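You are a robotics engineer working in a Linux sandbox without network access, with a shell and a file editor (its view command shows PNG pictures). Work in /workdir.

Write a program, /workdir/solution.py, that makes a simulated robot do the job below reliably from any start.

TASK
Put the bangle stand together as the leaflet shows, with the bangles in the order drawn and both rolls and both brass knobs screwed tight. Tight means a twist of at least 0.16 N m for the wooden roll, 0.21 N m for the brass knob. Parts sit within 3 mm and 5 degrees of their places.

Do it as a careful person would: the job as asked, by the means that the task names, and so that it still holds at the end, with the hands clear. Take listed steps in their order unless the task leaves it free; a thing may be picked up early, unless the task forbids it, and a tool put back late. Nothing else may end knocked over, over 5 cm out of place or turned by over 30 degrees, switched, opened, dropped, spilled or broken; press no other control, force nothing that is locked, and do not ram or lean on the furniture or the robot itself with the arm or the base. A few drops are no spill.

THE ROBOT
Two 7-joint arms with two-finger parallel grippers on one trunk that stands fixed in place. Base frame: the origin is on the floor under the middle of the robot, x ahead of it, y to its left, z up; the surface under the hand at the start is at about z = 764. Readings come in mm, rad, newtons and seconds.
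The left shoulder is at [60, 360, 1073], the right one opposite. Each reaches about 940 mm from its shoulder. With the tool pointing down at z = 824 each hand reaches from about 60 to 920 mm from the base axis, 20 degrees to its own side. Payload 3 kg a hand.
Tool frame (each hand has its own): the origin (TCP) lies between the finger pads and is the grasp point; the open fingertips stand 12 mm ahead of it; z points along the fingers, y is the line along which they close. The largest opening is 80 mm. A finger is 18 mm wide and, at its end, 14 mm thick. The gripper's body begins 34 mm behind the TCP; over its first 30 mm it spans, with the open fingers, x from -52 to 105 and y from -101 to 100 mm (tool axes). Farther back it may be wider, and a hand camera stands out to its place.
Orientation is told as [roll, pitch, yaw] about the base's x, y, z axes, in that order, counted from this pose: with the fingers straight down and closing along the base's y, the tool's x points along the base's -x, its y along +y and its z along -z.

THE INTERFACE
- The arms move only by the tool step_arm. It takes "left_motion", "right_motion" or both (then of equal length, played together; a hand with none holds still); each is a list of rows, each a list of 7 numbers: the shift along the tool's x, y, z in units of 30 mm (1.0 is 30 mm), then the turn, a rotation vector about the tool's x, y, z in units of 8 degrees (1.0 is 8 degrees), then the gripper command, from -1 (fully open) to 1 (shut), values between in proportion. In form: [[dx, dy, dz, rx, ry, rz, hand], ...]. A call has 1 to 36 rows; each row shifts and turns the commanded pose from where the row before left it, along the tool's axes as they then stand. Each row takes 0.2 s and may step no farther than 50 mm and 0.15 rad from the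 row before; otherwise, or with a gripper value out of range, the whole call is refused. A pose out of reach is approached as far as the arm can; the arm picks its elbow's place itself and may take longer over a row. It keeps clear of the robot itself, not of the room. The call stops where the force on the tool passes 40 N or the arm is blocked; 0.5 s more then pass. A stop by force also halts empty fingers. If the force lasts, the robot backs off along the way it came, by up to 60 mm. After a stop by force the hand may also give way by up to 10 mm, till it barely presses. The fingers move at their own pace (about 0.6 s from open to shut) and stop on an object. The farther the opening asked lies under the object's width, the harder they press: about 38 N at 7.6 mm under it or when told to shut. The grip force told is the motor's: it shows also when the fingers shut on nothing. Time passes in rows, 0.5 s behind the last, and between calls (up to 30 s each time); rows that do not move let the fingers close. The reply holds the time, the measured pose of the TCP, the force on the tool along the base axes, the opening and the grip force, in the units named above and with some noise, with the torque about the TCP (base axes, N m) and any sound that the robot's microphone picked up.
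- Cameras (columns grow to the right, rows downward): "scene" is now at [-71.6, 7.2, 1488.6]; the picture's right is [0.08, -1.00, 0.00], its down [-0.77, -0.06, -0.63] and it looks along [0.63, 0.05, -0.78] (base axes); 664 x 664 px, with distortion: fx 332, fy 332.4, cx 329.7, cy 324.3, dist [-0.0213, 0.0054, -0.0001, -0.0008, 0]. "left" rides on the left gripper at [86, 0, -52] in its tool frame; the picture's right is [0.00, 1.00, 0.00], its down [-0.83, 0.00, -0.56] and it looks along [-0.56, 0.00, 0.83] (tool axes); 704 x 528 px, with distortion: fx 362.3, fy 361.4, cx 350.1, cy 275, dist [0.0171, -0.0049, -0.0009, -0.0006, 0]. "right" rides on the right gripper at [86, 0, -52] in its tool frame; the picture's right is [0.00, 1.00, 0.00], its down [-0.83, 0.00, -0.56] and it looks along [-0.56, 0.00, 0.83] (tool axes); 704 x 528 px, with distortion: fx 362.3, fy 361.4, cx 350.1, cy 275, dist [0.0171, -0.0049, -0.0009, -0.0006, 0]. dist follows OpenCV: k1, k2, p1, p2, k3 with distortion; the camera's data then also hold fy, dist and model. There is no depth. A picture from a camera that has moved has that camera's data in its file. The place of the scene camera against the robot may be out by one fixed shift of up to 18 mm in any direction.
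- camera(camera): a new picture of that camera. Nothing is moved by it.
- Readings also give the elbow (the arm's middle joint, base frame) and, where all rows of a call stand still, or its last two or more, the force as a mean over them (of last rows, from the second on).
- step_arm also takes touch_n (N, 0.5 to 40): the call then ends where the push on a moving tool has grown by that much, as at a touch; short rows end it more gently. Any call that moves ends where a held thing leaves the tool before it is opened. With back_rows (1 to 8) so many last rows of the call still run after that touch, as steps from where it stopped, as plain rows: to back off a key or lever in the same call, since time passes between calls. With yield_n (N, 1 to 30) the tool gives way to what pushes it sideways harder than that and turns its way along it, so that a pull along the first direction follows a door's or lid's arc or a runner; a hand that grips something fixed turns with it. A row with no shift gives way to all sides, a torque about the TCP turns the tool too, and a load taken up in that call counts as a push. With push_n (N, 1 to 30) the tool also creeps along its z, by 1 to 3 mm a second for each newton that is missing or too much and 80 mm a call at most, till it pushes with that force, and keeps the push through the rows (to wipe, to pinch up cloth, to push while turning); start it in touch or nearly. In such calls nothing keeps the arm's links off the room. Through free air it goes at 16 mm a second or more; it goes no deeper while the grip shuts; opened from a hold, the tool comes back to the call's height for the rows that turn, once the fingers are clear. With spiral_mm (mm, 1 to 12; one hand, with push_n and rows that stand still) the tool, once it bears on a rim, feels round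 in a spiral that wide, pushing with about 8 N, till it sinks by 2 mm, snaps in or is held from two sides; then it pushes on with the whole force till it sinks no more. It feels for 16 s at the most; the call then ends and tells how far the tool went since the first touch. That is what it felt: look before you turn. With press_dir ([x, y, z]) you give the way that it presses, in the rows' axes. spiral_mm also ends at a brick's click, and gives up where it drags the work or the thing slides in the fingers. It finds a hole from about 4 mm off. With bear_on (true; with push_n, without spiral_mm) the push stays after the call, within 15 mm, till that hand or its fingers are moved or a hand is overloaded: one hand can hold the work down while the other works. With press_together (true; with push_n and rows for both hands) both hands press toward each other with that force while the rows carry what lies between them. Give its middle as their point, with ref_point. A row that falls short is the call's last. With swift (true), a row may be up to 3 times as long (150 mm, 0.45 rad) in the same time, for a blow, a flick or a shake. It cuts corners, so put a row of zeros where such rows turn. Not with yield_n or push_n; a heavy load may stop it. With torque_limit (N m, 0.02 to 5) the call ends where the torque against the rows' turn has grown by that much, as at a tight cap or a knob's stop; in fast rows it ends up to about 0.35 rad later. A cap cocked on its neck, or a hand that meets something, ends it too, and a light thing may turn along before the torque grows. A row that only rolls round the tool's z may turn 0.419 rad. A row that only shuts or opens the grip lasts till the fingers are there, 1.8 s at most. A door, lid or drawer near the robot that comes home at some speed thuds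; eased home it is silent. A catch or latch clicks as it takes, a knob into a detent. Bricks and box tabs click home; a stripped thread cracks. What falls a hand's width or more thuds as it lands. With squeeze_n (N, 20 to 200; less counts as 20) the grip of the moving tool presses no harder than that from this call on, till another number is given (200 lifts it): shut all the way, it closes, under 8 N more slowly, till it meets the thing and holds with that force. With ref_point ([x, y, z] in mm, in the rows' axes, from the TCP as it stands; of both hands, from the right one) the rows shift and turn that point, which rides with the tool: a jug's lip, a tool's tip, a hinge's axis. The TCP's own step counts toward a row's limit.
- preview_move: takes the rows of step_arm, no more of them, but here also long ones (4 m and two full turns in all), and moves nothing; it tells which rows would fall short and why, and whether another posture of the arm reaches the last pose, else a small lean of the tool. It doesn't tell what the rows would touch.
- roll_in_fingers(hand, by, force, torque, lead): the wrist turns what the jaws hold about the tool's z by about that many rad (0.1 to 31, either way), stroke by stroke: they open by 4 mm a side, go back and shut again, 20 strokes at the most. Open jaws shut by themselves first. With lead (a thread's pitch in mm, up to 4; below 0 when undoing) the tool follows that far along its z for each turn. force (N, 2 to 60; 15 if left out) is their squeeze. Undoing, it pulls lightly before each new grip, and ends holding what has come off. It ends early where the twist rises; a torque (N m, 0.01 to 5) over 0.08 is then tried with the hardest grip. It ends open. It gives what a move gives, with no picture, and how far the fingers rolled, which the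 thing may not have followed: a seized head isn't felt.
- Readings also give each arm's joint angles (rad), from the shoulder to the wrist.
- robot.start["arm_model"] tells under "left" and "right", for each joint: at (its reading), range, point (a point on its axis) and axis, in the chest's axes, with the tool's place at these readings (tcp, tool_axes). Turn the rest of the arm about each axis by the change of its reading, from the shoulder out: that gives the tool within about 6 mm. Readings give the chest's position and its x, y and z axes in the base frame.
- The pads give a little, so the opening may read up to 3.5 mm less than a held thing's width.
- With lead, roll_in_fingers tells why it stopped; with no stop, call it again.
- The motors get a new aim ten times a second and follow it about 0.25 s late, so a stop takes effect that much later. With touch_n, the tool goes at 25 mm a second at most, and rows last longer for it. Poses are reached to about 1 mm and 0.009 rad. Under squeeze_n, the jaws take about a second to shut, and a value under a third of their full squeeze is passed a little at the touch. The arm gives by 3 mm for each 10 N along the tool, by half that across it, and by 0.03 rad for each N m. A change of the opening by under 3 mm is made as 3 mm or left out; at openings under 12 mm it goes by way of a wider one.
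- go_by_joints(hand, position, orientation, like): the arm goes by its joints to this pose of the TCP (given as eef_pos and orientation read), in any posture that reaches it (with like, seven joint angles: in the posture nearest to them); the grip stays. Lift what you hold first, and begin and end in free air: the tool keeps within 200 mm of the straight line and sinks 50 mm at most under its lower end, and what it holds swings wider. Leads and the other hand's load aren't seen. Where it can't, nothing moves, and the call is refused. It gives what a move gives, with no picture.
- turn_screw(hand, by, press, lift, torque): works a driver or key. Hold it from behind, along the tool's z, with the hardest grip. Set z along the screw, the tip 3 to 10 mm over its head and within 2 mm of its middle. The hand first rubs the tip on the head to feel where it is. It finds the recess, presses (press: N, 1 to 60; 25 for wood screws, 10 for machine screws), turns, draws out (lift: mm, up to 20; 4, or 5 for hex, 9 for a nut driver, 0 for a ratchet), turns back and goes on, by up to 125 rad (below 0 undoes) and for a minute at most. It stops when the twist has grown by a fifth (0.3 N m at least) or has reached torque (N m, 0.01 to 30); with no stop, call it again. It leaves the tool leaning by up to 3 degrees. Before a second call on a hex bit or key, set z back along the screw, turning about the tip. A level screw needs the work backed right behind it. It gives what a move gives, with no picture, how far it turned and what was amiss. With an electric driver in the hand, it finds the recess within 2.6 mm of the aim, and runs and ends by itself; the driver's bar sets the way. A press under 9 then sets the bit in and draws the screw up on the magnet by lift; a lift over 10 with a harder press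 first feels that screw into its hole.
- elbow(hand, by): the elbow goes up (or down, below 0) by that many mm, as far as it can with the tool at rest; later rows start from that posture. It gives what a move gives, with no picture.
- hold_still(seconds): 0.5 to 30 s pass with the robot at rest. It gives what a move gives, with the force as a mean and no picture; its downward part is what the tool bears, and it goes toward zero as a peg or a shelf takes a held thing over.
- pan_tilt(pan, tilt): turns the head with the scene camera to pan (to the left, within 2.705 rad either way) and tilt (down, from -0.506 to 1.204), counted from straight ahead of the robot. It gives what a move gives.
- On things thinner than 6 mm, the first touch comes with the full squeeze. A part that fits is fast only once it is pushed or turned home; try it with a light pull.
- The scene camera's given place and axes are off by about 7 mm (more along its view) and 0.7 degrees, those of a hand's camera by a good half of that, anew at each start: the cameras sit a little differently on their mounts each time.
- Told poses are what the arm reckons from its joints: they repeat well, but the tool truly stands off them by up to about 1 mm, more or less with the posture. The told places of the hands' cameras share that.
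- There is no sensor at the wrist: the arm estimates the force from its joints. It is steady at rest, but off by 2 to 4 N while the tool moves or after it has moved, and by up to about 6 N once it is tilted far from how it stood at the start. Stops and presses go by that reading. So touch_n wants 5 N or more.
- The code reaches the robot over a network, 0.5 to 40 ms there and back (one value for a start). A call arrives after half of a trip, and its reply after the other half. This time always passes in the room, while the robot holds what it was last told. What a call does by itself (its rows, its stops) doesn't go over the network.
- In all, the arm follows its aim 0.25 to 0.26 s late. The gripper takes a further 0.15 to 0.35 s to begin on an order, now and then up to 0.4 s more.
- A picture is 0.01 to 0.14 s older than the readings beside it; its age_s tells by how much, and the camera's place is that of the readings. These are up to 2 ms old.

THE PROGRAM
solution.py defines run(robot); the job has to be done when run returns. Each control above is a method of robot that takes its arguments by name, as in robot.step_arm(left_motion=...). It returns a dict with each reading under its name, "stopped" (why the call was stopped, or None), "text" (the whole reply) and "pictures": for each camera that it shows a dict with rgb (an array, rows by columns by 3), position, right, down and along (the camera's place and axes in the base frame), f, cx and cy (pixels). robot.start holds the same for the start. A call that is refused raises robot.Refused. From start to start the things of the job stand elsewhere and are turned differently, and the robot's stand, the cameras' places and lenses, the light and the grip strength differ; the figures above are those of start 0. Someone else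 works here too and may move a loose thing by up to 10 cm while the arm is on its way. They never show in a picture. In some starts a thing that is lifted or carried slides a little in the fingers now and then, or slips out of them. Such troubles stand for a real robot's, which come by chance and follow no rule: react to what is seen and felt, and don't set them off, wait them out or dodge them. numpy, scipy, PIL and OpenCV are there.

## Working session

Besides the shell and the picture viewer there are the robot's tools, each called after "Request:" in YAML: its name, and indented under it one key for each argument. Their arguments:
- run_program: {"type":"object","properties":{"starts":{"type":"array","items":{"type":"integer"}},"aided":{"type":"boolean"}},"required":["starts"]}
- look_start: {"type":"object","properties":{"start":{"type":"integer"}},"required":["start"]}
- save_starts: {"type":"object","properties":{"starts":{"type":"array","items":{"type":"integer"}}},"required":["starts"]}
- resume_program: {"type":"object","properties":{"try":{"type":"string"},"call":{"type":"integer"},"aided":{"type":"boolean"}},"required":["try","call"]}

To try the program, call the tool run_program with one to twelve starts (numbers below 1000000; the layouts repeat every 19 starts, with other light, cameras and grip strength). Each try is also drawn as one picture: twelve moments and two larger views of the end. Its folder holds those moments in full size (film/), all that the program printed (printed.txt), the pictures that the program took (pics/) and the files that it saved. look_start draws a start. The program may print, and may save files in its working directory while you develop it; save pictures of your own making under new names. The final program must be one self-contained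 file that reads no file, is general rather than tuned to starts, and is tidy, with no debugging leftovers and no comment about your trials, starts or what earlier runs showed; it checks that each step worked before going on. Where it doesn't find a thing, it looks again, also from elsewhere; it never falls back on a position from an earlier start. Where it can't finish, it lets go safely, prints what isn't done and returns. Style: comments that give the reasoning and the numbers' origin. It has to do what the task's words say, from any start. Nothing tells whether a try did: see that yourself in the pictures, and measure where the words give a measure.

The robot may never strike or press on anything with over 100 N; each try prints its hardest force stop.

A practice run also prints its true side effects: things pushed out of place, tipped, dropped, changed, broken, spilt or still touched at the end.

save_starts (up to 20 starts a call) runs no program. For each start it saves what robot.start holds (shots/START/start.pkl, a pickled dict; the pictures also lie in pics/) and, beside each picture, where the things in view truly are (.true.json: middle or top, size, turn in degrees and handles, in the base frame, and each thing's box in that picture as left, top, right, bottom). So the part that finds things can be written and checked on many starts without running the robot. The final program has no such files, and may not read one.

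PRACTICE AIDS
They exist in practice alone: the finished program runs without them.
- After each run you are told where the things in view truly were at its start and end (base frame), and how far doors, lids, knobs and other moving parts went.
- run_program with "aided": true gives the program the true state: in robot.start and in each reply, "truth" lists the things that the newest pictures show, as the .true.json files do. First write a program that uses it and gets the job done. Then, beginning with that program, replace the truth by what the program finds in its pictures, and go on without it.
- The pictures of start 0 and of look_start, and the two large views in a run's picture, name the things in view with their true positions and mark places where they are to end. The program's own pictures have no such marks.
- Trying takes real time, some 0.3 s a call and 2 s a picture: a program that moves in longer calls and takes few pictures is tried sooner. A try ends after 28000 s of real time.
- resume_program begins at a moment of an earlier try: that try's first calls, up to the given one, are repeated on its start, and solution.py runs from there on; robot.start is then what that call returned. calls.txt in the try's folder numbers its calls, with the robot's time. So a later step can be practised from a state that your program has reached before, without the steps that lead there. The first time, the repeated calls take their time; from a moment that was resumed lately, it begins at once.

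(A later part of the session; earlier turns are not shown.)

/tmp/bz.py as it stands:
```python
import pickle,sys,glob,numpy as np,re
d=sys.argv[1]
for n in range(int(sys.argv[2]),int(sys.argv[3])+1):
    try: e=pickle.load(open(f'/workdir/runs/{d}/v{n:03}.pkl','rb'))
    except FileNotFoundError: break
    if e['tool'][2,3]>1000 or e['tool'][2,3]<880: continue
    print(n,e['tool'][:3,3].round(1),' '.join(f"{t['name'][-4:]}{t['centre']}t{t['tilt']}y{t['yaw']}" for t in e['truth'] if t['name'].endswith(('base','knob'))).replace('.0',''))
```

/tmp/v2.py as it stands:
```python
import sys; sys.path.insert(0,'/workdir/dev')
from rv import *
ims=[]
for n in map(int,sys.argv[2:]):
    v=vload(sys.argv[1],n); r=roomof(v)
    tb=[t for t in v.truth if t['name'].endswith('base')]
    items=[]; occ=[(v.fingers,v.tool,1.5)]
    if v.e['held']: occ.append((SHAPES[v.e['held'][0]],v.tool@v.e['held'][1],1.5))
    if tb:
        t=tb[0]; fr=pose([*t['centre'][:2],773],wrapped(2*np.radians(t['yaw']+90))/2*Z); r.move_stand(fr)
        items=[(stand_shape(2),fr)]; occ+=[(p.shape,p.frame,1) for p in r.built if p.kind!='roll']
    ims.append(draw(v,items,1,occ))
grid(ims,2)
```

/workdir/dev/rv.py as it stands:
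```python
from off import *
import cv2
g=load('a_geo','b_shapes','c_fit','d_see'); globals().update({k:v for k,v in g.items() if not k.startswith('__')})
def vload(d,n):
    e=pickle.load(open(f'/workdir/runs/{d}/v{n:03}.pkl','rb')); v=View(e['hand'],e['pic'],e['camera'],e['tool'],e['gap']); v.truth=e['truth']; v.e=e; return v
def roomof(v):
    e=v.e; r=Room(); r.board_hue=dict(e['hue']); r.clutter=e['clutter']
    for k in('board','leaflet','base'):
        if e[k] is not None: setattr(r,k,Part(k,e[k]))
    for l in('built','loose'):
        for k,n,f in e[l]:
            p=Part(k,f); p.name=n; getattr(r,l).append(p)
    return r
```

View /workdir/v/m.png

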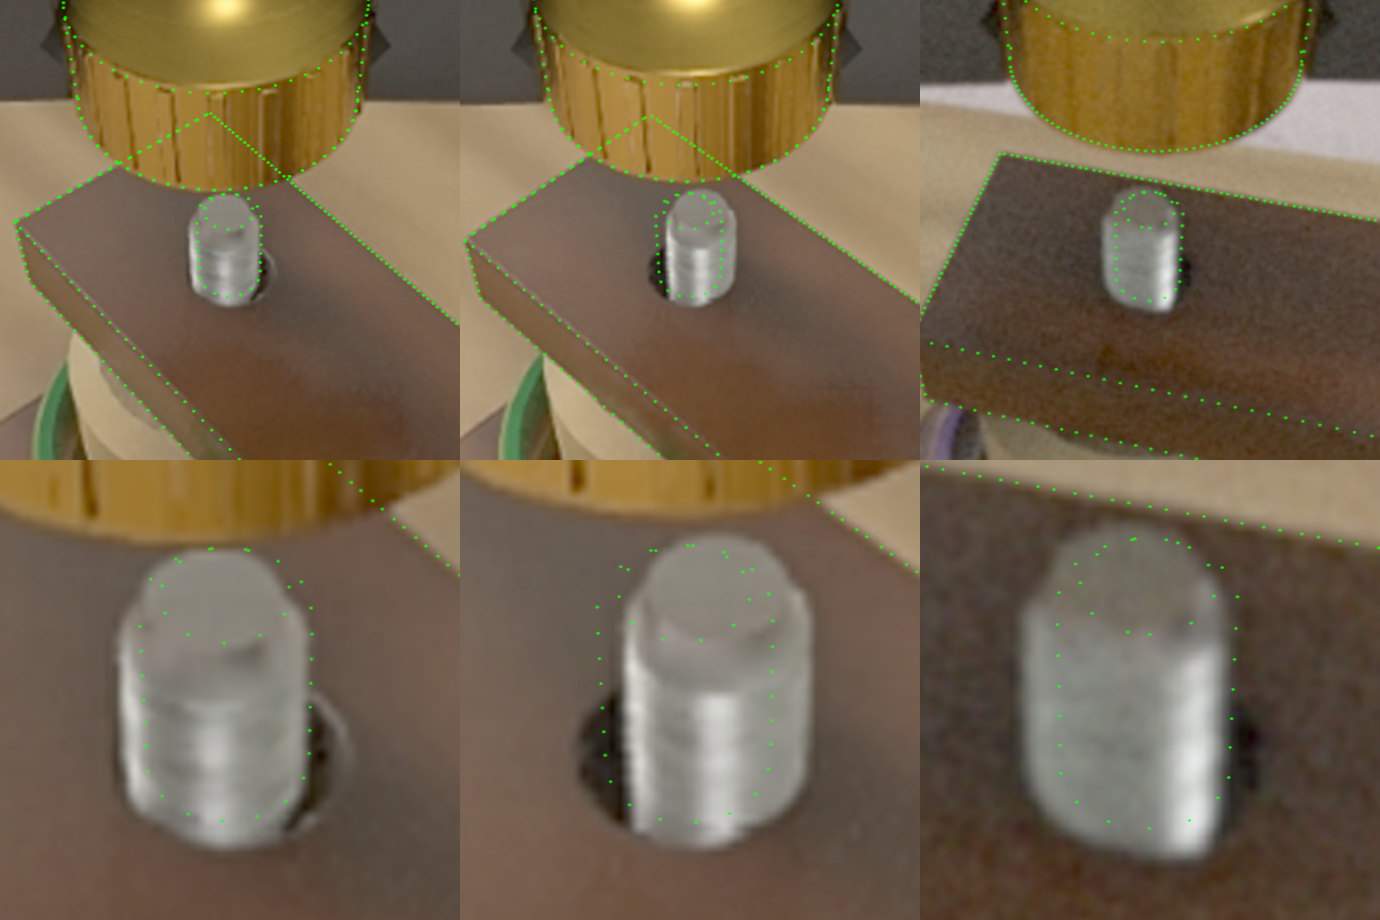

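```bash
cd /workdir; awk -F'[][ ]' '$2>=222 && $2<=248' runs/014_start26/log.txt | sed -E 's/ q \[[^]]*\]//' | cut -c1-190; export OMP_NUM_THREADS=1; python /tmp/bz.py 014_start26 26 31;  python /tmp/v2.py 014_start26 28 29
```

```text
[222 796]    . r 1 4s  [736.8, -108.0, 788.7] F [0.8, 0.7, 1.6] Tz 0.13 g 30.9 37.6  
[223 797]    . r 2 3s  [737.2, -107.9, 823.4] F [-0.1, 0.4, -0.4] Tz -0.01 g 30.9 38.0  
[224 797]    . r 1 2s  [739.1, -109.3, 822.4] F [-0.2, 0.4, -1.1] Tz 0.06 g 30.9 38.1  
[225 799]    . r 3 3s  [739.7, -109.3, 905.8] F [-1.3, -0.1, -1.4] Tz 0.08 g 30.9 37.7  
[226 801]    . r 6 4s  [601.9, -49.1, 917.8] F [2.1, 0.0, -1.3] Tz 0.21 g 30.9 37.4  
[227 801]    . r 1 1s  [602.0, -48.9, 917.7] F [1.7, 0.4, -1.7] Tz 0.2 g 30.9 38.1  
[228 801]   look 26 r[602.0, -48.9, 917.7] sw[-0.0, -0.0] roll0.24
[228 801]     fit 0.74 moved[-0.1, 2.4, 0.2] 0.4deg bar@[602.1, -46.5, 904.6] lean0.5 err[-0.9, 1.5, -2.4] tilt1 yaw89.0 hd-1.2
[228 801]   held True tcp [0.0, -2.5, 19.1] tilt0.3
[228 801]     fit 0.75 moved[1.3, -0.1, -0.7] 0.8deg base@[602.4, -89.5, 788.3] lean0.1 err[0.4, -0.5, -0.7] tilt0 yaw-91.0 hd-1.6
[228 801]     fit 0.85 moved[0.0, -0.0, 0.1] 0.0deg rolls hd-1.6
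[229 802]    . r 1 2s  [603.5, -51.3, 918.7] F [0.8, -0.6, -2.2] Tz 0.21 g 30.9 38.5  
[230 803]    . r 1 1s  [603.5, -51.5, 918.6] F [0.7, -0.6, -2.1] Tz 0.22 g 30.9 38.2  
[231 803]   look 27 r[603.5, -51.5, 918.6] sw[0.0, -0.0] roll0.25
[231 803]     fit 0.74 moved[-0.1, -1.5, 0.1] 0.2deg bar@[603.5, -50.4, 905.6] lean0.3 err[-0.5, 0.6, -2.4] tilt1 yaw88.0 hd-1.7
[231 803]   held True tcp [0.0, -1.0, 19.0] tilt0.1
[231 803]     fit 0.70 moved[-0.1, -0.2, -0.3] 0.1deg base@[602.2, -89.6, 788.7] lean0.0 err[0.2, -0.6, -0.3] tilt0 yaw-91.0 hd-1.6
[231 803]     fit 0.77 moved[-0.0, -0.0, 0.2] 0.0deg rolls hd-1.6
[232 805]    . r 2 3s  [602.0, -90.0, 904.5] F [0.9, 1.0, -0.5] Tz 0.22 g 30.9 37.8  
[233 805]    . r 1 1s  [602.3, -90.3, 904.3] F [1.0, 0.3, -0.8] Tz 0.22 g 30.9 37.6  
[234 807]    . r 8 7s {'touch_n': 8} [602.8, -91.7, 890.7] F [1.6, -1.4, -0.3] Tz 0.18 g 30.9 37.7 stopped in row 6 (right hand): the force on the tool changed by as much as was asked; the c
[234 807]  CAMEDOWN 12.8 xy [0.6, -1.0] bar@[602.8, -90.6, 877.7] lean0.5 err[-1.2, -0.6, -2.3] tilt10 yaw88.0
[235 808]    . r 1 3s  [602.8, -90.5, 918.3] F [0.4, 0.8, -1.5] Tz -0.07 g 30.9 37.9  
[236 809]    . r 2 2s  [602.8, -49.9, 918.6] F [0.3, -1.9, -0.5] Tz 0.1 g 30.9 38.4  
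[237 810]    . r 1 2s  [603.1, -49.9, 918.6] F [0.4, -1.6, -0.1] Tz 0.17 g 30.9 38.0  
[238 810]   look 28 r[603.1, -49.9, 918.6] sw[-0.0, -0.0] roll0.24
[238 810]     fit 0.72 moved[0.2, 1.2, -1.0] 8.7deg bar@[603.3, -47.7, 904.6] lean8.5 err[-0.7, 1.3, -3.4] tilt10 yaw88.0 hd-1.6
[238 810]   held True tcp [-0.1, -0.1, 20.1] tilt8.5
[238 810]     fit 0.72 moved[-0.4, 0.7, -1.9] 1.0deg base@[601.8, -88.9, 787.1] lean0.0 err[-0.2, 0.1, -1.9] tilt0 yaw-91.0 hd-0.7
[238 810]     fit 0.75 moved[0.0, -0.0, 0.3] 0.0deg rolls hd-0.6
[239 811]    . r 2 3s  [602.1, -48.9, 913.0] F [1.7, 0.0, 0.0] Tz 0.12 g 30.9 38.0  
[240 812]    . r 1 2s  [601.9, -48.6, 912.8] F [2.2, 0.2, 0.1] Tz 0.1 g 30.9 37.9  
[241 812]   look 29 r[601.9, -48.6, 912.8] sw[-9.0, 0.0] roll0.09
[241 812]     fit 0.72 moved[-0.1, -0.5, 0.3] 0.1deg bar@[601.9, -49.1, 899.0] lean0.8 err[-1.1, -0.1, -3.0] tilt2 yaw89.0 hd-0.7
[241 812]   held True tcp [-0.1, 0.4, 19.8] tilt8.5
[241 812]     fit 0.69 moved[-0.3, -0.1, -2.0] 0.2deg base@[601.5, -89.1, 787.0] lean0.1 err[-0.5, -0.1, -2.0] tilt0 yaw-91.0 hd-0.5
[241 812]     fit 0.55 moved[-0.0, -0.0, 0.5] 0.0deg rolls hd-0.5
[242 813]    . r 2 3s  [601.0, -88.2, 904.0] F [-0.5, -0.9, -1.5] Tz 0.07 g 30.9 37.7  
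[243 816]    . r 8 9s {'touch_n': 8} [601.1, -87.5, 877.1] F [1.1, -2.5, 1.4] Tz 0.33 g 30.9 38.1 stopped in row 8 (right hand): the force on the tool changed by as much as was asked; the co
[243 816]  CAMEDOWN -0.2 xy [-0.2, 1.0] bar@[601.2, -88.0, 863.3] lean0.5 err[-0.8, 0.0, -2.7] tilt3 yaw89.0
[244 817]    . r 1 5s  [601.1, -87.4, 877.0] F [1.1, -2.5, 1.6] Tz 0.31 g 42.8 0.0  
[245 817]    . r 1 1s  [600.8, -87.5, 888.6] F [0.4, -3.5, 0.7] Tz 0.0 g 42.8 0.0  
[246 818]    . r 1 1s  [601.2, -87.4, 903.3] F [0.1, -3.4, -1.7] Tz -0.03 g 42.8 0.0  
[247 819]    . r 1 1s  [601.2, -87.5, 903.4] F [0.0, -3.5, -1.8] Tz -0.02 g 42.8 0.1  
[248 819]   look 30 r[601.2, -87.5, 903.4] sw[-9.0, -0.0] roll0.14
[248 819]     fit 0.56 moved[-0.1, 0.9, -2.0] 0.1deg base@[601.4, -88.2, 787.0] lean0.1 err[-0.6, 0.8, -2.0] tilt0 yaw-91.0 hd-0.5
[248 819]     fit 0.43 moved[-0.2, 0.0, 0.0] 0.1deg rolls hd-0.6
[248 819]     fit 0.68 moved[-0.2, 0.2, -0.1] 0.5deg bar@[600.9, -88.0, 862.8] lean0.2 err[-0.1, 0.0, -2.2] tilt0 yaw90.0 hd-0.2
[248 819]  ONSTAND bar [-0.2, 0.2, -0.1] lean0.2 screwed0.00
[248 819] DONE base@[601.2, -88.2, 787.0] lean0.1 err[-0.8, 0.8, -2.0] tilt0 yaw-91.0 | bar@[601.1, -88.1, 863.0] lean0.1 err[0.1, -0.1, -2.0] tilt0 yaw90.0
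[248 819] STEP knob left real 605
26 [602.  -48.9 917.7] base[602, -89, 789]t0y-91 knob[699, 179, 783]t0y-89 knob[710, -321, 783]t0y-89
27 [603.5 -51.5 918.6] base[602, -89, 789]t0y-91 knob[699, 179, 783]t0y-89 knob[710, -321, 783]t0y-89
28 [603.1 -49.9 918.6] base[602, -89, 789]t0y-91 knob[699, 179, 783]t0y-89 knob[710, -321, 783]t0y-89
29 [601.9 -48.6 912.8] base[602, -89, 789]t0y-91 knob[699, 179, 783]t0y-89 knob[710, -321, 783]t0y-89
30 [601.2 -87.5 903.4] base[602, -89, 789]t0y-91 knob[699, 179, 783]t0y-89 knob[710, -321, 783]t0y-89
```

View /workdir/v/m.png

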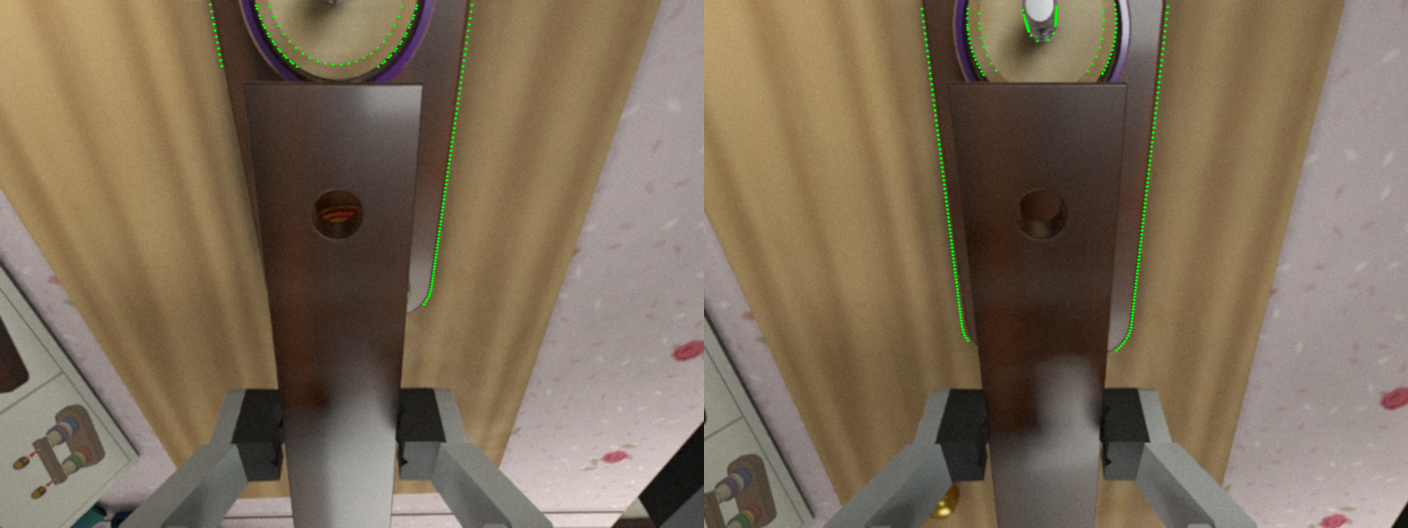

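```bash
cd /workdir/dev; wc -l *.py; cat build.sh; cat a_geo.py b_shapes.py
```

```text
   171 a_geo.py
    75 b_shapes.py
   211 c_fit.py
    29 cal1.py
    29 cal2.py
     7 cam.py
   241 d_see.py
    32 dims.py
    27 dims2.py
   188 e_arm.py
     9 ed.py
    18 ex1.py
    29 ex2.py
    15 ex3.py
    27 ex4.py
    74 ex5.py
    51 ex6.py
    36 ex7.py
    34 ex8.py
   176 f_plan.py
   581 g_job.py
    17 lay.py
    61 lib0.py
    51 lib1.py
    15 mont.py
    38 off.py
    13 rv.py
    13 sq.py
    11 t1.py
    11 t10.py
    12 t11.py
    10 t12.py
    20 t13.py
    55 t14.py
    25 t15.py
     8 t2.py
    18 t3.py
    24 t4.py
    12 t5.py
    22 t6.py
    20 t7.py
    26 t8.py
    11 t9.py
   100 z_dev.py
  2653 total
#!/bin/sh
cd /workdir/dev
cat a_geo.py b_shapes.py c_fit.py d_see.py e_arm.py f_plan.py g_job.py "$@" > ../solution.py
python3 -m py_compile ../solution.py && python3 -m pyflakes ../solution.py 2>/dev/null; rm -rf ../__pycache__
"""Puts the bangle stand together: rolls, bangles, top bar, knobs.

Lengths are in mm, angles in rad unless a name says degrees. A pose is a 4 x 4 matrix.
"""
import collections
import functools
import heapq
import itertools

import cv2
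import numpy as np
from scipy.ndimage import maximum_filter
from scipy.spatial import ConvexHull, cKDTree
from scipy.spatial.transform import Rotation

X, Y, Z = np.eye(3)
DEG = np.pi / 180


# ---------------------------------------------------------------- geometry

def pose(position=(0, 0, 0), turn=(0, 0, 0)):
    """The pose with this position and this rotation (a matrix or a rotation vector)."""
    result = np.eye(4)
    turn = np.asarray(turn, float)
    result[:3, :3] = turn if turn.ndim == 2 else cv2.Rodrigues(turn)[0]
    result[:3, 3] = position
    return result


def inverse(frame):
    return np.linalg.inv(frame)


def apply(frame, points):
    return np.asarray(points, float) @ frame[:3, :3].T + frame[:3, 3]


def shifted(frame, by):
    return pose(frame[:3, 3] + by, frame[:3, :3])


def raised(frame, by):
    return shifted(frame, by * Z)


def spun(frame, angle, about=None):
    """The pose turned about the vertical through a point (its own origin if none is given)."""
    about = frame[:3, 3] if about is None else about
    return pose(about, angle * Z) @ shifted(frame, -about)


def unit(vector):
    return vector / (np.linalg.norm(vector) + 1e-12)


def rotation_vector(frame):
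    return Rotation.from_matrix(frame[:3, :3]).as_rotvec()


def heading(vector):
    return np.arctan2(vector[1], vector[0])


def wrapped(angle):
    return (angle + np.pi) % (2 * np.pi) - np.pi


def lean(frame):
    """The angle between a part's own z and the vertical."""
    return np.arccos(np.clip(frame[2, 2], -1, 1))


def apart(a, b):
    """The level distance between two poses."""
    return np.linalg.norm(a[:2, 3] - b[:2, 3])


def circle(radius, z, x=0, y=0, sides=48):
    angle = np.linspace(0, 2 * np.pi, sides + 1)
    return np.c_[x + radius * np.cos(angle), y + radius * np.sin(angle), np.full(sides + 1, z)]


def turned(profile, x=0, y=0, sides=48):
    """The corners of a solid of revolution with the profile [(radius, z), ...]."""
    return np.vstack([circle(radius, z, x, y, sides) for radius, z in profile])


def outline(half_x, half_y, z, radius=0):
    """A closed rectangle, its corners rounded by the radius."""
    ring = circle(radius, z, sides=24)
    corners = [ring[6 * i:6 * i + (7 if radius else 1)] + [sx * (half_x - radius), sy * (half_y - radius), 0]
               for i, (sx, sy) in enumerate([(1, 1), (-1, 1), (-1, -1), (1, -1)])]
    return np.vstack(corners + [corners[0][:1]])


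def box(xs, ys, zs):
    return np.array(list(itertools.product(xs, ys, zs)), float)


def along(lines, spacing):
    """Evenly spaced points on polylines, and the lines' directions there."""
    starts = np.vstack([line[:-1] for line in lines])
    steps = np.vstack([np.diff(line, axis=0) for line in lines])
    lengths = np.linalg.norm(steps, axis=1) + 1e-9
    ends = np.cumsum(lengths)
    marks = np.arange(spacing / 2, ends[-1], spacing)
    index = np.searchsorted(ends, marks)
    directions = steps[index] / lengths[index, None]
    return starts[index] + directions * (marks - ends[index] + lengths[index])[:, None], directions


class Shape:
    """A thing as convex solids, whose silhouettes are edges in a picture, and further sharp lines.

    A ring has a bore (radius, height of its upper rim), through which one can look.
    """

    def __init__(self, solids, lines=(), bore=None):
        self.solids, self.lines, self.bore = solids, list(lines), bore
        self.faces = [np.unique(ConvexHull(solid).equations.round(5), axis=0) for solid in solids]
        self.corners = np.vstack(self.solids + self.lines)
        self.low, self.high = self.corners.min(0), self.corners.max(0)
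        self.middle = (self.low + self.high) / 2

    def skin(self):
        """Points about 3 mm apart all over the surface."""
        random, points = np.random.default_rng(0), [self.corners]
        for solid in self.solids:
            for triangle in solid[ConvexHull(solid).simplices]:
                area = np.linalg.norm(np.cross(*(triangle[1:] - triangle[0]))) / 2
                points.append(random.dirichlet([0.7] * 3, int(area / 3) + 1) @ triangle)
        points = np.vstack(points)
        return points[np.unique((points / 3).round(), axis=0, return_index=True)[1]]

    def core(self):
        """Points well inside the material, at which a picture shows the thing's colour."""
        if self.bore:
            return circle(self.bore[0] + 1.4, 0.7 * self.bore[1], sides=32)
        body = self.solids[0]
        return body.mean(0) + 0.6 * (self.skin[::len(self.skin) // 60] - body.mean(0))

    def edges(self, eye, spacing):
        """Points on the edges that an eye sees, and the edges' directions (all in the thing's frame)."""
        lines = list(self.lines)
        for solid in self.solids:
            rays = solid - eye
            ahead = (rays / np.linalg.norm(rays, axis=1, keepdims=True)).mean(0)
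            flat = rays @ np.linalg.svd(ahead[None])[2][1:].T / np.maximum(rays @ ahead, 1)[:, None]
            rim = cv2.convexHull(np.float32(100 * flat), returnPoints=False)[:, 0]
            lines.append(solid[np.r_[rim, rim[0]]])
        points, directions = along(lines, spacing)
        shown = ~self.hides(points, eye, -0.25)
        return points[shown], directions[shown]

    def hides(self, points, eye, margin):
        """Which sight lines pass through the solids grown by the margin (all in the thing's frame)."""
        hidden = np.zeros(len(points), bool)
        for faces in self.faces:
            outside = points @ faces[:, :3].T + faces[:, 3] - margin
            rate = (eye - points) @ faces[:, :3].T + 1e-9
            crossing = -outside / rate
            enter = np.where(rate < 0, crossing, 0).max(1).clip(0)
            hidden |= enter < np.where(rate > 0, crossing, 1).min(1)
        if self.bore:
            radius, top = self.bore
            at_rim = points + (eye - points) * ((top - points[:, 2]) / (eye[2] - points[:, 2]))[:, None]
            hidden &= np.maximum(np.hypot(*points.T[:2]), np.hypot(*at_rim.T[:2])) > radius + 0.05
        return hidden


# ---------------------------------------------------------------- the kit and the hand
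# All sizes were measured in close pictures. A part's frame lies in the middle of its underside,
# z up as it sits in the finished stand, y along the base or the bar.

TABLE_Z = 764
BOARD_HALF, BOARD_HEIGHT = (170, 380), 9
BASE_HEIGHT, BASE_STUD, STUD_Y, STUD_RADIUS = 20, 12, 58, 4
ROLL_RADIUS, ROLL_BODY, ROLL_LENGTH = 21, 66, 89
BANGLE_RADIUS, BANGLE_HEIGHT = 30, 14
BAR_HALF, BAR_HEIGHT = (16, 82), 12
KNOB_RADIUS, KNOB_BAND, KNOB_HEIGHT = 14, 11.3, 21
LEAFLET_SLANT = pose(Z, 27 * DEG * Y)


def stud(z0, z1, y=0):
    return turned([(3.8, z0), (3.8, z1 - 1), (2.8, z1)], y=y, sides=16)


SHAPES = {
    # The board's short edges count three times, as its grain looks much like the long ones.
    'board': Shape([np.vstack([outline(*BOARD_HALF, z) for z in (0, BOARD_HEIGHT)])],
                   [outline(*BOARD_HALF, BOARD_HEIGHT)[i:i + 2] for i in (0, 2, 0, 2)]),
    'base': Shape([np.vstack([outline(52 - cut, 110 - cut, z, 26 - cut)
                              for cut, z in [(1, 0), (0, 1), (0, BASE_HEIGHT - 2.7), (2.7, BASE_HEIGHT)]])]
                  + [stud(BASE_HEIGHT, BASE_HEIGHT + BASE_STUD, y) for y in (STUD_Y, -STUD_Y)]),
    'roll': Shape([turned([(ROLL_RADIUS, 0), (ROLL_RADIUS, ROLL_BODY - 4), (17, ROLL_BODY)]),
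                   stud(ROLL_BODY, ROLL_LENGTH)],
                  [circle(ROLL_RADIUS, z) for z in (0, 14, ROLL_BODY - 4)] + [circle(17, ROLL_BODY), circle(5, 0)]),
    'bangle': Shape([turned([(28.4, 0), (29.3, 0.9), (29.3, BANGLE_HEIGHT - 0.9), (28.4, BANGLE_HEIGHT)])],
                    [circle(26.6, z) for z in (0.4, BANGLE_HEIGHT - 0.4)], bore=(26.6, BANGLE_HEIGHT - 0.4)),
    'bar': Shape([np.vstack([outline(*BAR_HALF, z) for z in (0, BAR_HEIGHT)])],
                 [outline(*BAR_HALF, BAR_HEIGHT)] + [circle(4.7, BAR_HEIGHT, y=y) for y in (STUD_Y, -STUD_Y)]),
    'knob': Shape([turned([(KNOB_RADIUS, 0)] + [(KNOB_RADIUS * np.cos(a), KNOB_BAND + 10 * np.sin(a))
                                                 for a in np.linspace(0, 1.5, 9)], sides=32)],
                  [circle(KNOB_RADIUS, KNOB_BAND), circle(KNOB_RADIUS, 0), circle(4.5, 0)]),
    # The leaflet (A3) leans back by 27 degrees; its lines are the frames of its lower pictures.
    'leaflet': Shape([apply(LEAFLET_SLANT, box((0, 2), (-210, 210), (3, 297)))],
                     [apply(LEAFLET_SLANT, line) for line in
                      [[(0, y, 10), (0, y, 187)] for y in (-200, -67, 67, 200)]
                      + [[(0, -200, z), (0, 200, z)] for z in (10, 99, 187)]]),
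}


@functools.lru_cache
def stand_shape(rolls, with_base=True):
    """So many rolls on their seats, the left one first, with or without the base."""
    roll, seats = SHAPES['roll'], [(0, y, BASE_HEIGHT) for y in (STUD_Y, -STUD_Y)][:rolls]
    return Shape(SHAPES['base'].solids * with_base + [solid + seat for solid in roll.solids for seat in seats],
                 [line + seat for line in roll.lines for seat in seats])


def mirrored(pieces, gap):
    """Both fingers' pieces, given for one finger with y counted from the face of its pad."""
    return [(piece + gap / 2 * Y) * [1, side, 1] for piece in pieces for side in (1, -1)]


FINGER = [box((-9, 9), (0, 14), (-8, 12)),
          np.vstack([box((-9, 9), (6, 16), (-8,)), box((-11, 11), (10, 27), (-37,))])]

# The fingers' sharp edges as the hand's camera sees them, from which its true place is found.
FINGER_EDGES = [np.array(line, float) for line in (
    [(9, 0, 10.3), (9, 14.45, 10.3), (9, 14.45, -5)], [(9, 9.35, 10.3), (9, 9.35, -5)],
    [(9, 8.2, -5), (-8, 8.2, -5), (-8, 1, -5)], [(9, 16.45, -6), (9, 26.7, -21)])]
CAMERA_MOUNT = pose([86.4, 0, -52.4], -34.25 * DEG * Y) @ pose(turn=90 * DEG * Z)


@functools.lru_cache
def hand_boxes(gap):
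    """The corners of boxes round the fingers and, with 3 mm to spare, the body, cable box, camera and wrist."""
    fingers = [box((-9, 9), (0, 14.5), (-8, 12)), box((-10, 10), (2, 21), (-15, -8)), box((-11, 11), (6, 27), (-34, -15))]
    return np.array(mirrored(fingers, gap) + [
        box((-24, 24), (-104, 104), (-108, -31)), box((-55, -21), (-28, 28), (-108, -44)),
        box((21, 111), (-27, 27), (-93, -51)), box((-53, 53), (-53, 53), (-270, -108))])
```

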